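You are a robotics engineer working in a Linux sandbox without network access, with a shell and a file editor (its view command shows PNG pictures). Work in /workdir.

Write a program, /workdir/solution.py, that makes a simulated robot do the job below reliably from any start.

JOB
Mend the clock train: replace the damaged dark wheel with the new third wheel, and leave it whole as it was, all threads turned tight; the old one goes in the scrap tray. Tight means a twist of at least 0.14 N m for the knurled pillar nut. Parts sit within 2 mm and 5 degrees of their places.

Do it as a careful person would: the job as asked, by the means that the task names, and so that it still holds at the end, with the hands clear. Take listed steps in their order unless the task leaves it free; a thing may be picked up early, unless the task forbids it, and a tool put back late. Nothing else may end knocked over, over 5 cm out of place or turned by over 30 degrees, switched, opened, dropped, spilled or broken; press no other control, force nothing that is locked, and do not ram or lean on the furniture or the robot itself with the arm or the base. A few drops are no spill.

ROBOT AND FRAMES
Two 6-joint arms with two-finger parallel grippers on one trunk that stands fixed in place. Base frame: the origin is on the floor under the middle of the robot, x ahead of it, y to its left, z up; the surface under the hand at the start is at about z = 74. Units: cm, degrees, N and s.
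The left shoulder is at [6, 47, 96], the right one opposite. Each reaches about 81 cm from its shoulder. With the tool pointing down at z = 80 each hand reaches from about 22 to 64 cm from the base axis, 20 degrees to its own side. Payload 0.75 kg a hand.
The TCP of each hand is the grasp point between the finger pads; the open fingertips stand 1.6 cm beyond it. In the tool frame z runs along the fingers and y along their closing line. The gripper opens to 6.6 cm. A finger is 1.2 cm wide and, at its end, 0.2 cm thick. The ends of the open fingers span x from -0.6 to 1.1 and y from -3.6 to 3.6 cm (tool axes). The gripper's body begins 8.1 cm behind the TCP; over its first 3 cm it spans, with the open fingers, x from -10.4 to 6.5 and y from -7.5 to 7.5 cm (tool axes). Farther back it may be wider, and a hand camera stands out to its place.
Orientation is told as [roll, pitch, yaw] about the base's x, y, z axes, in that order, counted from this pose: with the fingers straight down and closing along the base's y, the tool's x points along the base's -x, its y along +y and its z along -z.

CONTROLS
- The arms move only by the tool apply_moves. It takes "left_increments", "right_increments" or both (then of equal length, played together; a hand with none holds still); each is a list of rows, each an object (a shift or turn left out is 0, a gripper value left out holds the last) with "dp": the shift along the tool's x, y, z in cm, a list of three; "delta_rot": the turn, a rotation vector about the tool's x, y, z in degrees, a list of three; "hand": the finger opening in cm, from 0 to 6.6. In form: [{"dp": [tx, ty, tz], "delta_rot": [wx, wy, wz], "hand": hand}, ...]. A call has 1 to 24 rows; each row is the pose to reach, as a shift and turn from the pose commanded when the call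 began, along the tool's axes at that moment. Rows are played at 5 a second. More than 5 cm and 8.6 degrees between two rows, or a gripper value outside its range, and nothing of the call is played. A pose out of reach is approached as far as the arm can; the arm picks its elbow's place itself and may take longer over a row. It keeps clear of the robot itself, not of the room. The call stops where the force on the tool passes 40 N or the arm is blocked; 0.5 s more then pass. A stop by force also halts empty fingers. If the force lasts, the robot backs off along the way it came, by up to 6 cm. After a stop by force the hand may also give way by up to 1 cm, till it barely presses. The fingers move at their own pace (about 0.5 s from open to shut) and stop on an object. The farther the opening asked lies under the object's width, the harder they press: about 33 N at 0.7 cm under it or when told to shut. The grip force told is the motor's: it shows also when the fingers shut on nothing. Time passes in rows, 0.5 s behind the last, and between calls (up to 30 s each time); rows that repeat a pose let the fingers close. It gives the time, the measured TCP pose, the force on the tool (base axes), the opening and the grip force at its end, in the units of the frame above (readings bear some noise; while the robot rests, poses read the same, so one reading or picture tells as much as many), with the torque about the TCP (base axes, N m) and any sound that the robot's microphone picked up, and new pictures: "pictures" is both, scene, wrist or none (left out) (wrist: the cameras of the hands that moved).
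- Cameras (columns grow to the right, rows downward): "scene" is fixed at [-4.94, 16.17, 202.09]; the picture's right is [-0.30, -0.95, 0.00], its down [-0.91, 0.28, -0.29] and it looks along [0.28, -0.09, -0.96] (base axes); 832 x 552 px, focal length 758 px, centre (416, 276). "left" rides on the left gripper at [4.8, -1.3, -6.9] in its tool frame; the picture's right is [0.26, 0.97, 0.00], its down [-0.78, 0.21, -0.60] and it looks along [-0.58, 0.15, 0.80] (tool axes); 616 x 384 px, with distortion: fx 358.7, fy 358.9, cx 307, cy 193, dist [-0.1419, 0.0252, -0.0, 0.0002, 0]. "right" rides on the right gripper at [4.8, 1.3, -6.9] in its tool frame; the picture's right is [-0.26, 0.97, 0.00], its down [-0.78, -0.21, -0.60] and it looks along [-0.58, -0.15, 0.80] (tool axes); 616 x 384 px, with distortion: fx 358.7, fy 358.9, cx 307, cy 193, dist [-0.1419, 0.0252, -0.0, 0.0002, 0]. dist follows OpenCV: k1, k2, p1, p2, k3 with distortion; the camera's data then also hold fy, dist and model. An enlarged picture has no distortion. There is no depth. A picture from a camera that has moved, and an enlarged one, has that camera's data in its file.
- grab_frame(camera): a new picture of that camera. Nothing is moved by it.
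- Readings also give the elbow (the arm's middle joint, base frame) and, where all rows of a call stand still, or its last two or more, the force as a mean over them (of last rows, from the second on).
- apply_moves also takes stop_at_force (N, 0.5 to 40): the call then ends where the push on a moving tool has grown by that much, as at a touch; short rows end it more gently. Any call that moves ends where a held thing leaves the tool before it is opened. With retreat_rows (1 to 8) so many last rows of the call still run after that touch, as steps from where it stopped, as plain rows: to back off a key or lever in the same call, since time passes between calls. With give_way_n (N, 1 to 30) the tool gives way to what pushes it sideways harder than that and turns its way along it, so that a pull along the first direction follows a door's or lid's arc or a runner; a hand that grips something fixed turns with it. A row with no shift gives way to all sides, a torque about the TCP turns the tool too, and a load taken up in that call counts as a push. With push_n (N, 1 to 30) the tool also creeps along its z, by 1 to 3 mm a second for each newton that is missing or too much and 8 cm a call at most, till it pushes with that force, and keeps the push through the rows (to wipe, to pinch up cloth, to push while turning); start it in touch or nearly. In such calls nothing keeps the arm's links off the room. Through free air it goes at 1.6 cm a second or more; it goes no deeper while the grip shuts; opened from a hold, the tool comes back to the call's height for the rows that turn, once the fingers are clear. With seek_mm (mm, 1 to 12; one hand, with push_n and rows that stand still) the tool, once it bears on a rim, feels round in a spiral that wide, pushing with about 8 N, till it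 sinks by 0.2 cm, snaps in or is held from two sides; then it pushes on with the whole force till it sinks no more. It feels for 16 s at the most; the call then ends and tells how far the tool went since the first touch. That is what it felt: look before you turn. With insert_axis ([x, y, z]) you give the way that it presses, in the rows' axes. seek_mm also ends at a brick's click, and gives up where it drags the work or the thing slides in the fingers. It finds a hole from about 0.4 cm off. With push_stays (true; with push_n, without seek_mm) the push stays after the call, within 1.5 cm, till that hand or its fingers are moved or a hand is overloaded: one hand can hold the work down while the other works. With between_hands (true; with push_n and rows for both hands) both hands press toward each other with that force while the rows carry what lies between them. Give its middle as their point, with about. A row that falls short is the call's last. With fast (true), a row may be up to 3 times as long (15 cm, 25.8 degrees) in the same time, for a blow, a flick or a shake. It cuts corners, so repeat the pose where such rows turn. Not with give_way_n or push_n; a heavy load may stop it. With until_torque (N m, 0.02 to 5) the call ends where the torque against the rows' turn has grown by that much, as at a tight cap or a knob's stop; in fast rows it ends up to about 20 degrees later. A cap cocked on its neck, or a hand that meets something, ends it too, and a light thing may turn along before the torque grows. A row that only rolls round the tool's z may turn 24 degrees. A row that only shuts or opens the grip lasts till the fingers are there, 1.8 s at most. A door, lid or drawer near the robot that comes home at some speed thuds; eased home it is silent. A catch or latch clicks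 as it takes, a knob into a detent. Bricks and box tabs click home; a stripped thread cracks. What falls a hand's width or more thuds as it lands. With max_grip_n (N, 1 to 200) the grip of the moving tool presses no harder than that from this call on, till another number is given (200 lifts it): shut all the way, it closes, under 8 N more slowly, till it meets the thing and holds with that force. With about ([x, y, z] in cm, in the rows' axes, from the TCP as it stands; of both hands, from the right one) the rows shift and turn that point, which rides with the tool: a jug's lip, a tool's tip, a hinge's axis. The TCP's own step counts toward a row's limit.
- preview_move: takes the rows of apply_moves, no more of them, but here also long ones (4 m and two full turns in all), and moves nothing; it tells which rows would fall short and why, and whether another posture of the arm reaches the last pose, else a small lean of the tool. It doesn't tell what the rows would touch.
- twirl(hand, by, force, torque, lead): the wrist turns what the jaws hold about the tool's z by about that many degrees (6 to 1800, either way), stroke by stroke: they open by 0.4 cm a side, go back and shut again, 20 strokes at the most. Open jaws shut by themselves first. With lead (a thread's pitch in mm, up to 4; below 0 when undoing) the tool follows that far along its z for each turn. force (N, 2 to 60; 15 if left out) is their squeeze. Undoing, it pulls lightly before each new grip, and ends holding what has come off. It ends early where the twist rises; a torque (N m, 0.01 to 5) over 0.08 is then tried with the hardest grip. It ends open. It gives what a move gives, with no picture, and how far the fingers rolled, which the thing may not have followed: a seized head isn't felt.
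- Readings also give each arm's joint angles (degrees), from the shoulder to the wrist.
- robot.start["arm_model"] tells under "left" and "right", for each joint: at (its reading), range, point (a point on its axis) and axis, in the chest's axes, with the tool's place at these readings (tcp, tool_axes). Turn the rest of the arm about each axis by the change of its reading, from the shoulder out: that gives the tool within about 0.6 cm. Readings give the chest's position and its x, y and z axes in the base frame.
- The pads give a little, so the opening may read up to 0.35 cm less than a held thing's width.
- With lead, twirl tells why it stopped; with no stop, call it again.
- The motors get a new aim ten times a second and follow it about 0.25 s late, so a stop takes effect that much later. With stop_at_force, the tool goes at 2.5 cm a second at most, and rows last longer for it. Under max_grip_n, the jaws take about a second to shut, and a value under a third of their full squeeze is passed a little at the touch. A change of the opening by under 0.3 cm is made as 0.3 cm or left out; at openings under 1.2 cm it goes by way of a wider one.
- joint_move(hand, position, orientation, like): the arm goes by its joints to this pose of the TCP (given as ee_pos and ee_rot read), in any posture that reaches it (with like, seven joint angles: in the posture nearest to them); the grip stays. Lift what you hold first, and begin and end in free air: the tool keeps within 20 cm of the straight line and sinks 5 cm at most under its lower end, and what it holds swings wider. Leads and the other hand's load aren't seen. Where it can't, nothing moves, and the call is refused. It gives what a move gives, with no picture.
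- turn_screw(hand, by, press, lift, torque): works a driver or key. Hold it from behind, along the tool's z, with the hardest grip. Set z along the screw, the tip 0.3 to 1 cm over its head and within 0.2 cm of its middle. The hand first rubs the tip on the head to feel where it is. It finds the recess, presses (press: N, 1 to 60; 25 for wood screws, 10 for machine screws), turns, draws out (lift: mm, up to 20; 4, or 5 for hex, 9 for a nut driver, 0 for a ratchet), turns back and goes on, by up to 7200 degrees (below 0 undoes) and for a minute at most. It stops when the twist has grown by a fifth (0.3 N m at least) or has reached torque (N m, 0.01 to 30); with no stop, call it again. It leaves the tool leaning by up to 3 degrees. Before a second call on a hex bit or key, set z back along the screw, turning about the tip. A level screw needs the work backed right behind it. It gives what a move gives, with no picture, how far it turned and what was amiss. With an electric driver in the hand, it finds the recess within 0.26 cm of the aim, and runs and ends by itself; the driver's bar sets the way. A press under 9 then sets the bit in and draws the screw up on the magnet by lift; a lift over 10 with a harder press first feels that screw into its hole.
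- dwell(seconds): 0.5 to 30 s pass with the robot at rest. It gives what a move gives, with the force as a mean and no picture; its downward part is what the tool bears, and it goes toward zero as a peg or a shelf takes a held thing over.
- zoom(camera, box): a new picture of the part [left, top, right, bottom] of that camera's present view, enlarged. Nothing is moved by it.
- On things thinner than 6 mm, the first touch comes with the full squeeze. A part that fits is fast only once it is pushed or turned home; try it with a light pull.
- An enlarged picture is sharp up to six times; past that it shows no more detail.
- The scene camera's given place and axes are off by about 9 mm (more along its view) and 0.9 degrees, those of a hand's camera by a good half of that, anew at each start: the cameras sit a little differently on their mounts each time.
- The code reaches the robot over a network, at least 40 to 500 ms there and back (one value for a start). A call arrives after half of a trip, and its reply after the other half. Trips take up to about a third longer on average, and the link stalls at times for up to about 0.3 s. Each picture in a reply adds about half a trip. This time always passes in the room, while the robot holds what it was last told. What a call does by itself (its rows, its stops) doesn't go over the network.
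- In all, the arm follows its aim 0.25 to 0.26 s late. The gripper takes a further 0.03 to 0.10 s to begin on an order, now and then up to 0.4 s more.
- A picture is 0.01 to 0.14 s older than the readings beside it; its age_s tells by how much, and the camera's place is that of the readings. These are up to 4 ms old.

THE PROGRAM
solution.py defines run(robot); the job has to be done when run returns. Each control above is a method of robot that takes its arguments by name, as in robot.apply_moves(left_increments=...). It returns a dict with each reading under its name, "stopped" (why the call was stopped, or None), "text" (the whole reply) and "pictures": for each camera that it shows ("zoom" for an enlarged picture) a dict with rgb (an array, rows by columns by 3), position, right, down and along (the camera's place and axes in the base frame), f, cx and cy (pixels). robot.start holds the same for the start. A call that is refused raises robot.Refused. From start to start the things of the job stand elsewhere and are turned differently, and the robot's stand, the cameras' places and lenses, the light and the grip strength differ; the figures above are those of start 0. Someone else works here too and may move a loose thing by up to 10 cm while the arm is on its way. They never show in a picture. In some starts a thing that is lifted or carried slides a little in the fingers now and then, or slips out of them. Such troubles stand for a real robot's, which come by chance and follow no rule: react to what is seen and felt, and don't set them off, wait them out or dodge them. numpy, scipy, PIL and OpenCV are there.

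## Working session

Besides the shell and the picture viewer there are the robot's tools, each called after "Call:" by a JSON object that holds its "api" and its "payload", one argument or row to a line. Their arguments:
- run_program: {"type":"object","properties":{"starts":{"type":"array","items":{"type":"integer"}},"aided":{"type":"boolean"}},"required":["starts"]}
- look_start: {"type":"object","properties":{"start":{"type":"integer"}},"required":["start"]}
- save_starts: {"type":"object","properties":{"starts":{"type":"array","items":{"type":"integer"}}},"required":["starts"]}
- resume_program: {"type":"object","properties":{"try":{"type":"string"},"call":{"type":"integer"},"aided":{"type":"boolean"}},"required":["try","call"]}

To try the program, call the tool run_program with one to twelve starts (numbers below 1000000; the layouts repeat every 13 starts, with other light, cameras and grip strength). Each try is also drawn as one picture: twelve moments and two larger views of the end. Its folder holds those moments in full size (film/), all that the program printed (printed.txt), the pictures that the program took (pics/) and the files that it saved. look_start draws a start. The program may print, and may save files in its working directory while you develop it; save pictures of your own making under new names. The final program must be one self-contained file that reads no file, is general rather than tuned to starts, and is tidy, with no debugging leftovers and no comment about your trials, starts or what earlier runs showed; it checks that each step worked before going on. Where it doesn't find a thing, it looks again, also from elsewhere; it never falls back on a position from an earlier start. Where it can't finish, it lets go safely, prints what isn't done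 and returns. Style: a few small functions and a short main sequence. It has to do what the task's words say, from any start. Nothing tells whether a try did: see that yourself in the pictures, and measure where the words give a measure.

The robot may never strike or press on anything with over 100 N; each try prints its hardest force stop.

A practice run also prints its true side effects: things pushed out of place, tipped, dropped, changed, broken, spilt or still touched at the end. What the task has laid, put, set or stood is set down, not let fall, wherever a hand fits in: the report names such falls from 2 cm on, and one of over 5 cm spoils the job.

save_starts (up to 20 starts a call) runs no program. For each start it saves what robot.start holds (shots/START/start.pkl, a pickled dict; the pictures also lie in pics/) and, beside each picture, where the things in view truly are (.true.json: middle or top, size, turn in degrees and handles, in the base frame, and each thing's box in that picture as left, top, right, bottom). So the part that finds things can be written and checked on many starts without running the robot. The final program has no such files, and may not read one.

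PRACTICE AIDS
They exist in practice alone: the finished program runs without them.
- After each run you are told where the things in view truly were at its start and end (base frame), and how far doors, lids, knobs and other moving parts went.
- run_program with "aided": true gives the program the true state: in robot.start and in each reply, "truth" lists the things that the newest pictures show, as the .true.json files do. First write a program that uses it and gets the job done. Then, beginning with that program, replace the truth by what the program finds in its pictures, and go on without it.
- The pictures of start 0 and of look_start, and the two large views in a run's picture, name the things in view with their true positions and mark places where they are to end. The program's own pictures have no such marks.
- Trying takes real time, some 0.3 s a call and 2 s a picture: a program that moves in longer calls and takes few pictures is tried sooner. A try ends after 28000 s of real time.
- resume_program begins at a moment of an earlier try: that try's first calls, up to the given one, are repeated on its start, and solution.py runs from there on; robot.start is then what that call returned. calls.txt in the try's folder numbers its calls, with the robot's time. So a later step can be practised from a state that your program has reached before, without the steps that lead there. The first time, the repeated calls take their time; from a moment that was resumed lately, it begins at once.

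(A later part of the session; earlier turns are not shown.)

View /tmp/nt.png

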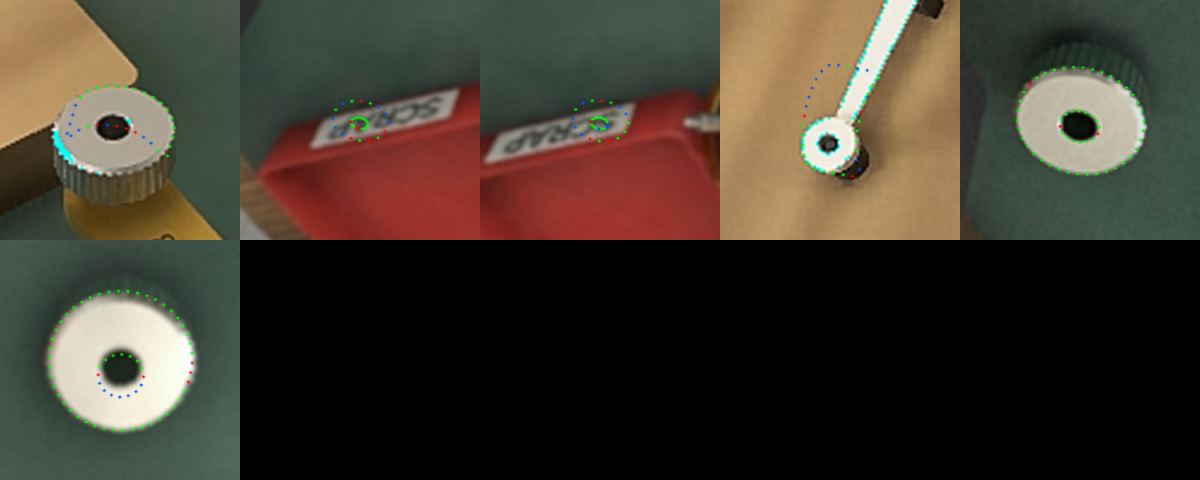

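Call:
{"api": "resume_program", "payload": {
  "try": "035_start44",
  "call": 206,
  "aided": true
}}

```text
start 44: the program ran to its end; ended at 450 s after 24 calls; force stops 0; side effects: none; picture: runs/038_start44/film.png
truly, at the start (base frame, cm): spring barrel middle [38.5, -1.8, 78.9], turned -90.0 degrees; centre wheel middle [38.5, -5.5, 78.9], turned -90.0 degrees; third wheel middle [33.7, 23.4, 75.7], turned 78.0 degrees; escape wheel middle [38.5, -11.6, 78.9], turned -90.0 degrees; train bridge middle [38.5, -6.0, 81.8], turned -90.0 degrees; knurled pillar nut middle [38.5, 2.7, 82.7], turned -90.0 degrees; knurled pillar nut middle [38.5, -14.7, 82.7], turned -90.0 degrees; damaged dark wheel middle [38.5, -8.8, 78.9], turned -90.0 degrees; scrap top [35.5, -26.5, 74.4], turned -90.0 degrees; wheel block middle [36.0, 13.0, 75.0], turned -90.0 degrees; sweep hand middle [25.5, 33.5, 76.1], turned -90.0 degrees; scrap tray middle [35.5, -26.5, 75.2], turned -90.0 degrees; long clock hand middle [25.9, 39.0, 76.0], turned -90.0 degrees; hands board middle [25.7, 43.0, 75.0], turned -90.0 degrees; short clock hand middle [25.0, 44.5, 76.0], turned -90.0 degrees; leaflet middle [65.5, -8.2, 87.3], turned -99.0 degrees
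truly, at the end (base frame, cm): spring barrel middle [38.5, -1.8, 78.9], turned -90.0 degrees; centre wheel middle [38.5, -5.5, 78.9], turned -90.0 degrees; third wheel middle [33.7, 23.4, 75.7], turned 78.0 degrees; escape wheel middle [38.5, -11.6, 78.9], turned -90.0 degrees; train bridge middle [48.0, 8.9, 74.2], turned -91.0 degrees; knurled pillar nut middle [27.1, 3.4, 74.7], turned 1.0 degrees; knurled pillar nut middle [27.4, 8.4, 75.1], turned 4.0 degrees; damaged dark wheel middle [38.5, -8.8, 78.9], turned -90.0 degrees; scrap top [35.5, -26.5, 74.4], turned -90.0 degrees; wheel block middle [35.7, 13.0, 75.0], turned -95.0 degrees; sweep hand middle [25.5, 33.5, 76.1], turned -90.0 degrees; long clock hand middle [25.9, 39.0, 76.0], turned -90.0 degrees; hands board middle [25.7, 43.0, 75.0], turned -90.0 degrees; short clock hand middle [25.0, 44.5, 76.0], turned -90.0 degrees; glazed clock bezel middle [42.0, 44.5, 74.7], turned -90.0 degrees; hour stud middle [23.5, 49.8, 76.1], turned -90.0 degrees
CRASH
```

```bash
cd /workdir && grep -v "sight\|  rest" runs/038_start44/log.txt | cut -c1-170 | tail; python3 dev/ntest.py -v 038_start44; cp /tmp/nt.png /tmp/nt2.png
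```

```text
    pose, grasp = last_move(shop, hand, holds)
                  ~~~~~~~~~^^^^^^^^^^^^^^^^^^^
  File "solution.py", line 1464, in last_move
    for grasp, takers, spare in options + [(grasp, all_holds(shop, part), 0)]:
                                                   ~~~~~~~~~^^^^^^^^^^^^
  File "solution.py", line 1399, in all_holds
    ways = [(lean, None) for lean in part.leans] + list(part.other_holds)
                                     ^^^^^^^^^^
AttributeError: 'NoneType' object has no attribute 'leans'
CRASH
ok 038_start44/k002_spot H d 0.0 err [-0.12  0.06 -0.02] tilt 90 az -86 0 90 sup 0.71 n 28
ok 038_start44/k004_spot H d 0.1 err [-0.14  0.16 -0.02] tilt 90 az -88 0 90 sup 0.68 n 27
ok 038_start44/k006_spot H d 0.4 err [-0.13  0.22 -0.02] tilt 90 az -86 0 90 sup 0.68 n 28
ok 038_start44/k008_spot H d 0.3 err [-0.1  -0.22 -0.02] tilt 90 az 95 0 90 sup 0.67 n 32
ok 4 [0.67 0.67 0.68 0.71] [27.81 27.87 28.28 32.06]
WRONG 0
miss 0
none 0
```

View /tmp/nt2.png

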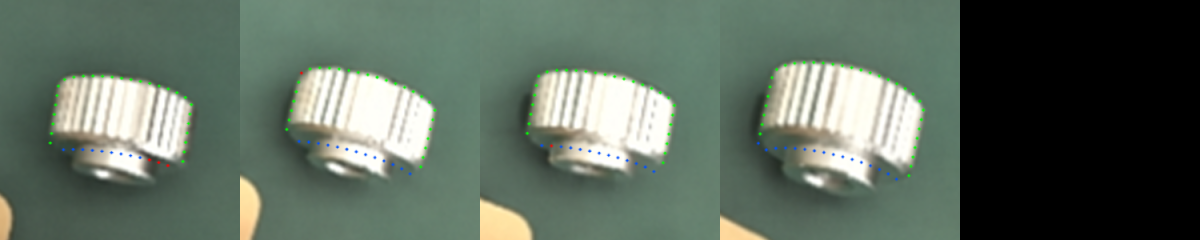

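```bash
cd /workdir; wc -l src/*.py
```

```text
  108 src/10_geom.py
  305 src/20_vision.py
  118 src/30_shapes.py
  345 src/40_hand.py
  279 src/50_bench.py
  186 src/60_workshop.py
  127 src/70_plan.py
  342 src/80_steps.py
   81 src/90_main.py
 1891 total
```

```bash
cd /workdir; cat src/10_geom.py src/20_vision.py
```

```text
"""Mends the clock train: changes the damaged third wheel for the new one.

Units are cm, degrees and N. Poses are 4 x 4 matrices. The hands find their true place by fitting the
outlines of the movement, of their own fingers and of the part that they hold to their camera's picture.
"""
import contextlib
import copy
import functools

import cv2
import numpy as np
from scipy.optimize import least_squares
from scipy.spatial.transform import Rotation

UP = np.array([0., 0., 1.])
TOOL_DOWN = np.diag([-1., 1., -1.])


class Failed(Exception):
    """A step did not work."""


class Lost(Failed):
    """A part left the fingers."""


# ---------------------------------------------------------------- geometry

def frame(rotation=np.eye(3), position=(0, 0, 0)):
    pose = np.eye(4)
    pose[:3, :3], pose[:3, 3] = rotation, position
    return pose


def turn(vector):
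    return Rotation.from_rotvec(vector, degrees=True).as_matrix()


def turn_of(rotation):
    return Rotation.from_matrix(rotation).as_rotvec(degrees=True)


def inverse(pose):
    return frame(pose[:3, :3].T, -pose[:3, :3].T @ pose[:3, 3])


def carry(pose, points):
    """Where points of a frame are when it has a pose, or each of several."""
    moved = np.asarray(points, float) @ np.swapaxes(pose[..., :3, :3], -1, -2)
    return moved + (pose[:, None, :3, 3] if pose.ndim == 3 else pose[:3, 3])


def unit(vector):
    return np.asarray(vector, float) / np.linalg.norm(vector)


def heading(degrees):
    return np.array([np.cos(np.radians(degrees)), np.sin(np.radians(degrees)), 0.])


def bearing(vector):
    return np.degrees(np.arctan2(vector[1], vector[0]))


def wrap(degrees):
    return (degrees + 180) % 360 - 180


def angle(a, b):
    return np.degrees(np.arccos(np.clip(unit(a) @ unit(b), -1, 1)))


def shifted(pose, shift):
    return frame(pose[:3, :3], pose[:3, 3] + shift)


def nudged(pose, change):
    """The pose shifted by change[:3] and turned about its own origin by change[3:6]."""
    return frame(turn(change[3:6]) @ pose[:3, :3], pose[:3, 3] + change[:3])


def swung(pose, point, vector):
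    """The pose turned about a point."""
    return frame(turn(vector), point - turn(vector) @ point) @ pose


def difference(goal, pose):
    """The change that nudges the pose to the goal."""
    return np.r_[goal[:3, 3] - pose[:3, 3], turn_of(goal[:3, :3] @ pose[:3, :3].T)]


def spun(degrees, position=(0, 0, 0)):
    return frame(turn(UP * degrees), position)


def tool_pose(position, yaw, lean, point=(0, 0, 0)):
    """A point of the tool is at the position, the closing line is level, and the fingers lean toward the yaw."""
    rotation = turn(UP * yaw) @ turn([0, -lean, 0]) @ TOOL_DOWN
    return frame(rotation, position - rotation @ point)


def yaw_of(pose):
    return bearing(pose[:3, 1]) - 90


def ramp(value, low, high):
    return np.clip((value - low) / (high - low), 0, 1)


# ---------------------------------------------------------------- pictures and outline fitting

class View:
    """A picture without distortion, its camera's pose, and a mask of the pixels that count."""

    def __init__(self, picture, gains=1):
        self.rgb = (picture['rgb'] * gains).astype(np.float32)
        self.valid = np.ones(self.rgb.shape[:2], np.uint8)
        self.f = float(picture['f'])
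        self.centre = np.array([picture['cx'], picture['cy']]) - .5
        axes = np.c_[picture['right'], picture['down'], picture['along']]
        self.pose = frame(Rotation.from_matrix(axes).as_matrix(), picture['position'])
        self.contrasts = {}
        if 'dist' in picture:
            self.straighten(picture)

    def straighten(self, picture):
        lens = np.array([[self.f, 0, self.centre[0]], [0, picture['fy'], self.centre[1]], [0, 0, 1]])
        margin = np.array([40, 24])
        self.centre = self.centre + margin
        plain = np.array([[self.f, 0, self.centre[0]], [0, self.f, self.centre[1]], [0, 0, 1]])
        size = tuple(int(n) for n in self.rgb.shape[1::-1] + 2 * margin)
        maps = cv2.initUndistortRectifyMap(lens, np.array(picture['dist'], float), None, plain, size, cv2.CV_32FC1)
        self.rgb = cv2.remap(self.rgb, *maps, cv2.INTER_CUBIC, borderMode=cv2.BORDER_REPLICATE).clip(0, 255)
        self.valid = cv2.remap(self.valid, *maps, cv2.INTER_NEAREST)

    def balance(self):
        """Gives the cutting mat, the greenest thing on the table, its usual tint; tells the colour gains for that."""
        pixels = self.project(lattice((22, -30, TABLE), (62, 30, TABLE), .7))
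        colours = sample(cv2.blur(self.rgb, (3, 3)), pixels)[sample(self.valid, pixels) > 0] + 1
        warmth = colours[:, 0] / colours[:, 1] + (colours[:, 1] < 35)
        mat = np.median(colours[warmth < 1.13 * np.percentile(warmth, 5)], 0)
        gains = np.clip(np.array([.79, 1, .86]) * mat[1] / mat, .75, 1.25)
        self.rgb *= gains
        return gains

    def pixels(self, points):
        """Where points given in the camera's frame appear."""
        return points[..., :2] / np.maximum(points[..., 2:], .5) * self.f + self.centre

    def ray(self, pixel):
        return self.pose[:3, :3] @ np.r_[(np.asarray(pixel) - self.centre) / self.f, 1]

    def project(self, points):
        """Where points of the room appear."""
        return self.pixels(carry(inverse(self.pose), points))

    def without(self, *shapes):
        """The same view, less what shapes in the room cover."""
        view = copy.copy(self)
        view.valid, view.contrasts = self.valid.copy(), {}
        for _, corners in (solid for shape in shapes for solid in shape.solids):
            if carry(inverse(self.pose), corners)[:, 2].max() > 1:
                paint(view.valid, self.project(corners), 2, 0)
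        return view

    def share(self, points, material):
        """How much the visible ones of some points in the room look like a material, on average."""
        pixels = self.project(points)
        seen = sample(self.valid, pixels)
        return np.sum(likeness(sample(self.rgb, pixels), material) * seen) / max(seen.sum(), 1)

    def colour(self, points):
        """The usual colour at some points in the room."""
        return np.median(sample(self.rgb, self.project(points)), 0)

    def contrast(self, material, step):
        """For eight directions, how far the material ends at each pixel of the picture thinned by step."""
        if (material, step) not in self.contrasts:
            like = cv2.blur(likeness(self.rgb, material).astype(np.float32), (step, step))[::step, ::step]
            both = np.dstack([like, self.valid[::step, ::step]])
            sides = np.array([cv2.warpAffine(both, np.c_[np.eye(2), 1.3 * heading(45 * k)[:2]], like.shape[::-1])
                              for k in range(8)])
            inner, outer = sides, np.roll(sides, 4, 0)
            self.contrasts[material, step] = (inner[..., 0] - outer[..., 0]) * inner[..., 1] * outer[..., 1]
        return self.contrasts[material, step]


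def sample(image, pixels):
    """The image's values at an array of pixel places; 0 outside it."""
    flat = pixels.reshape(-1, 2).astype(np.float32)
    grid = np.resize(flat, (len(flat) // 1000 + 1, 1000, 2))
    values = cv2.remap(image, grid, None, cv2.INTER_LINEAR)
    return values.reshape(-1, *image.shape[2:])[:len(flat)].reshape(pixels.shape[:-1] + image.shape[2:])


def likeness(rgb, material):
    """How much each colour looks like the material, from 0 to 1. A material may also be a colour's three numbers."""
    if material.startswith('no '):
        return 1 - likeness(rgb, material[3:])
    if material[0].isdigit():
        return ramp(np.linalg.norm(np.log((rgb + 20) / (np.array(material.split(), float) + 20)), axis=-1), .5, .12)
    red, green, blue = np.moveaxis(np.log(rgb + 4), -1, 0)
    warm, yellow, light = red - green - .03, green - blue - .04, rgb.max(-1)
    tint = np.hypot(warm, yellow)
    if material == 'mat':
        return ramp(warm, -.06, -.16)
    if material == 'wood':
        return ramp(warm, -.1, .05)
    if material == 'red':
        return ramp(warm, .45, .65) * ramp(yellow, .45, .3)
    if material == 'brass':
        glare = ramp(light, 195, 225) * ramp(warm, .17, .1) * ramp(yellow, .13, .22)
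        return np.maximum(ramp(yellow, .36, .55) * ramp(light, 35, 60), glare)
    if material == 'bright':
        return np.maximum(likeness(rgb, 'brass'), ramp(rgb[..., :2].min(-1), 200, 230))
    if material == 'dark':
        return ramp(warm, -.02, .08) * ramp(warm, .65, .45) * ramp(light, 150, 110)
    if material == 'paper':
        return ramp(tint, .3, .16) * ramp(light, 120, 150)
    if material == 'steel':
        return ramp(tint, .3, .16) * ramp(warm, -.17, -.09) * ramp(light, 55, 95)
    if material == 'arbor':
        return ramp(warm, -.19, -.09) * ramp(warm, .6, .4) * ramp(yellow, .26, .14) * ramp(light, 40, 60)
    return ramp(tint, .22, .12) * ramp(light, 125, 85)


class Shape:
    """Convex solids, each a material and its corners. A solid hides those before it in the list.

    One with the material None only hides.
    """

    def __init__(self, solids):
        self.solids = solids
        self.points = np.vstack([corners for _, corners in solids])
        self.ends = np.cumsum([0] + [len(corners) for _, corners in solids])

    def __add__(self, other):
        return Shape(self.solids + other.solids)

    def moved(self, pose):
        return Shape([(material, carry(pose, corners)) for material, corners in self.solids])


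def paint(mask, pixels, margin, value):
    hull = cv2.convexHull(pixels.clip(-5000, 5000).round().astype(np.int32))
    cv2.fillConvexPoly(mask, hull, value)
    if margin:
        cv2.polylines(mask, [hull], True, value, 2 * margin)


class Outline:
    """Probes along the visible outline of a shape whose corners appear at the given pixels."""

    def __init__(self, valid, shape, pixels, spacing=4):
        free = valid.copy()
        rows, self.materials = [np.zeros((0, 4))], [material for material, _ in shape.solids]
        for index in reversed(range(len(shape.solids))):
            own = pixels[shape.ends[index]:shape.ends[index + 1]]
            if self.materials[index]:
                rows.append(self.probes(own, shape.ends[index], index, free, spacing))
            paint(free, own, int(spacing > 3) * 2, 0)
        rows = np.vstack(rows)
        self.first, self.second, self.solid = rows[:, :3].astype(int).T
        self.share = rows[:, 3:]
        along = pixels[self.second] - pixels[self.first]
        self.along = along / np.linalg.norm(along, axis=1, keepdims=True)
        self.normal = self.along[:, ::-1] * [1, -1]

    @staticmethod
    def probes(own, offset, index, free, spacing):
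        first = cv2.convexHull(own.astype(np.float32), returnPoints=False)[:, 0]
        second = np.roll(first, -1)
        run = np.r_[0, np.cumsum(np.linalg.norm(own[second] - own[first], axis=1))]
        steps = np.linspace(0, run[-1], int(np.clip(run[-1] / spacing, 16, 1500)), endpoint=False)
        side = np.searchsorted(run, steps, 'right').clip(1, len(first)) - 1
        share = (steps - run[side]) / np.maximum(np.diff(run)[side], 1e-9)
        at = own[first[side]] + share[:, None] * (own[second[side]] - own[first[side]])
        rows = np.c_[first[side] + offset, second[side] + offset, np.full(len(side), index), share]
        return rows[sample(free, at) > 0]

    def at(self, pixels):
        return pixels[self.first] * (1 - self.share) + pixels[self.second] * self.share

    def likeness(self, colours):
        """For colours in rows, one row a probe: their likeness to that probe's material."""
        result = np.zeros(colours.shape[:-1])
        for index in np.unique(self.solid):
            result[self.solid == index] = likeness(colours[self.solid == index], self.materials[index])
        return result


def find_edges(view, outline, pixels, reach):
    """For each probe, the best edge within reach along its normal, and how sure it is.

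    Colours are averaged along the edge in favour of the material, so that a row of teeth reads as its tips.
    """
    at = outline.at(pixels)
    steps = np.arange(-reach - 3, reach + 4)
    line = at[:, None] + steps[:, None] * outline.normal[:, None]
    strip = sample(view.rgb, line[:, :, None] + np.arange(-4.5, 5, 1.5)[:, None] * outline.along[:, None, None])
    weights = (outline.likeness(strip) ** 2 + .03) * [.2, .3, .6, 1, .6, .3, .2]
    colours = np.sum(strip * weights[..., None], 2) / weights.sum(2)[..., None]
    like = outline.likeness(colours)
    slope = np.linalg.norm(colours[:, 2:] - colours[:, :-2], axis=2) / (colours[:, 1:-1].max(2) + 60)
    inner, outer = np.maximum(like[:, :-6], like[:, 1:-5]), np.minimum(like[:, 6:], like[:, 5:-1])
    peak = (slope[:, 2:-2] >= slope[:, 1:-3]) & (slope[:, 2:-2] >= slope[:, 3:-1])
    score = np.minimum(slope[:, 2:-2], .4) * peak * (inner - outer).clip(0) * sample(view.valid, line[:, 6:])
    best = np.argmax(score * (1 - .5 * (steps[3:-3] / reach) ** 2), 1)
    row = np.arange(len(at))
    before, here, after = (slope[row, best + k] for k in (1, 2, 3))
    fine = ((before - after) / np.minimum(2 * (before + after - 2 * here), -1e-6)).clip(-.5, .5)
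    return at + (best - reach + fine)[:, None] * outline.normal, ramp(score[row, best], .01, .08)


class Fit:
    """Fits parameters to outlines. Each term is (view, shape, its corners in the camera's frame by parameters).

    spread is how far each parameter may lie from 0. After the fit, support is the share of the outline
    that lies on edges, count their number and doubt the parameters' covariance.
    """

    def __init__(self, terms, spread, start=None, reaches=(10, 6, 3, 3)):
        self.terms, self.spread = terms, np.asarray(spread, float)
        self.x = np.zeros(len(spread)) if start is None else np.array(start, float)
        for reach in reaches:
            self.matches = [self.match(term, reach) for term in terms]
            self.solve(max(.7, reach / 5))
        sure = np.concatenate([sure for _, _, sure in self.matches])
        self.count = float(np.sum(sure * (np.abs(self.misses(self.x)) < 1.5)))
        self.support = self.count / max(len(sure), 1)
        self.merit = self.count * self.support

    def match(self, term, reach):
        view, shape, corners = term
        pixels = view.pixels(corners(self.x))
        outline = Outline(cv2.erode(view.valid, np.ones((5, 5), np.uint8), borderValue=0), shape, pixels)
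        return (outline, *find_edges(view, outline, pixels, reach))

    def misses(self, x):
        return np.concatenate([np.sum((outline.at(view.pixels(corners(x))) - edges) * outline.normal, 1)
                               for (view, _, corners), (outline, edges, _) in zip(self.terms, self.matches)])

    def solve(self, tolerance):
        sure = np.concatenate([sure for _, _, sure in self.matches])
        prior, misses = np.diag(self.spread ** -2), self.misses(self.x)
        slopes = np.array([(self.misses(self.x + step) - misses) / 1e-4 for step in np.eye(len(self.x)) * 1e-4]).T
        for _ in range(6):
            weighted = slopes.T * (.15 * sure / (1 + (misses / tolerance) ** 2) / tolerance ** 2)
            self.doubt = np.linalg.inv(weighted @ slopes + prior)
            self.x = self.x - self.doubt @ (weighted @ misses + prior @ self.x)
            misses = self.misses(self.x)


def best_slide(view, shape, pixels, reach, step):
    """The slide across the picture that lays a shape's outline best on its materials' borders, and its score."""
    outline = Outline(np.ones_like(view.valid), shape, pixels, spacing=2 * step)
    span = int(reach / step)
    score = np.zeros((2 * span + 1, 2 * span + 1), np.float32)
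    ways = np.round(bearing(outline.normal.T) / 45).astype(int) % 8
    for (x, y), way, solid in zip((outline.at(pixels) / step).round().astype(int) - span, ways, outline.solid):
        patch = view.contrast(outline.materials[solid], step)[way, max(y, 0):y + 2 * span + 1, max(x, 0):x + 2 * span + 1]
        score[max(-y, 0):, max(-x, 0):][:len(patch), :patch.shape[1]] += patch
    score = cv2.GaussianBlur(score, (3, 3), .7) / (len(ways) + 10)
    return (np.array(np.unravel_index(score.argmax(), score.shape)[::-1]) - span) * step, score.max()


def as_seen(shape_from, pose, eye):
    """A thing's shape as it looks from a point. shape_from takes that point and the way up, in the thing's frame."""
    return shape_from(carry(inverse(pose), eye), pose[2, :3])


def slide_along_table(view, shape_from, pose, reach):
    """Slides a thing by up to reach cm to where the view shows it best: its score, and its pose there."""
    shape = as_seen(shape_from, pose, view.pose[:3, 3]).moved(pose)
    middle = shape.points.mean(0)
    scale = view.f / max(carry(inverse(view.pose), middle)[2], 5)
    slide, score = best_slide(view, shape, view.project(shape.points), reach * scale, int(.17 * scale + .5) or 1)
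    ray = view.ray(view.project(middle) + slide)
    return score, shifted(pose, view.pose[:3, 3] + ray * (middle[2] - view.pose[2, 3]) / ray[2] - middle)


def refine(view, shape_from, pose, pivot, spread, reaches=(8, 5, 3, 3)):
    """Fits a thing's pose, which may change by spread along and about the axes of the pose pivot."""
    shape = as_seen(shape_from, pose, view.pose[:3, 3])
    before, after = inverse(view.pose) @ pivot, inverse(pivot) @ pose
    points = carry(after, shape.points)
    fit = Fit([(view, shape, lambda x: carry(before @ nudged(np.eye(4), x), points))], spread, reaches=reaches)
    fit.pose = pivot @ nudged(np.eye(4), fit.x) @ after
    return fit


def between_pads(view, shape_from, pose, tool, tilts):
    """The pose of a held thing, which may have slid and tilted between the pads, or None."""
    pads = tool @ frame(position=FINGERTIP - UP * .4)
    fits = [refine(view, shape_from, swung(pose, pads[:3, 3], pads[:3, 1] * tilt), pads, [.3, .05, .3, 1.2, 8, 1.2],
                   (14, 9, 5, 3, 3)) for tilt in tilts]
    fit = max(fits, key=lambda each: each.merit)
    return fit.pose if fit.support > .4 and fit.merit > 15 else None


def candidates(view, shape_from, guesses, reach):
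    """The guessed poses, each slid to its best place, the likeliest first."""
    slid = [slide_along_table(view, shape_from, pose, reach) for pose in guesses]
    return [pose for _, pose in sorted(slid, key=lambda each: -each[0])]


def locate(view, shape_from, guesses, reach, spread):
    """The best fit of a thing within reach of a guessed pose. The guesses are listed rest by rest, the usual first."""
    middle = shape_from(UP * 50, UP).points.mean(0)
    fits = [(refine(view, shape_from, pose, frame(position=carry(pose, middle)), spread, (12, 8, 5, 3, 3)), rank)
            for rank, poses in enumerate(guesses) for pose in candidates(view, shape_from, poses, reach)[:4 if rank == 0 else 2]]
    return max(fits, key=lambda each: each[0].merit * (.75 if each[1] else 1))[0]
```

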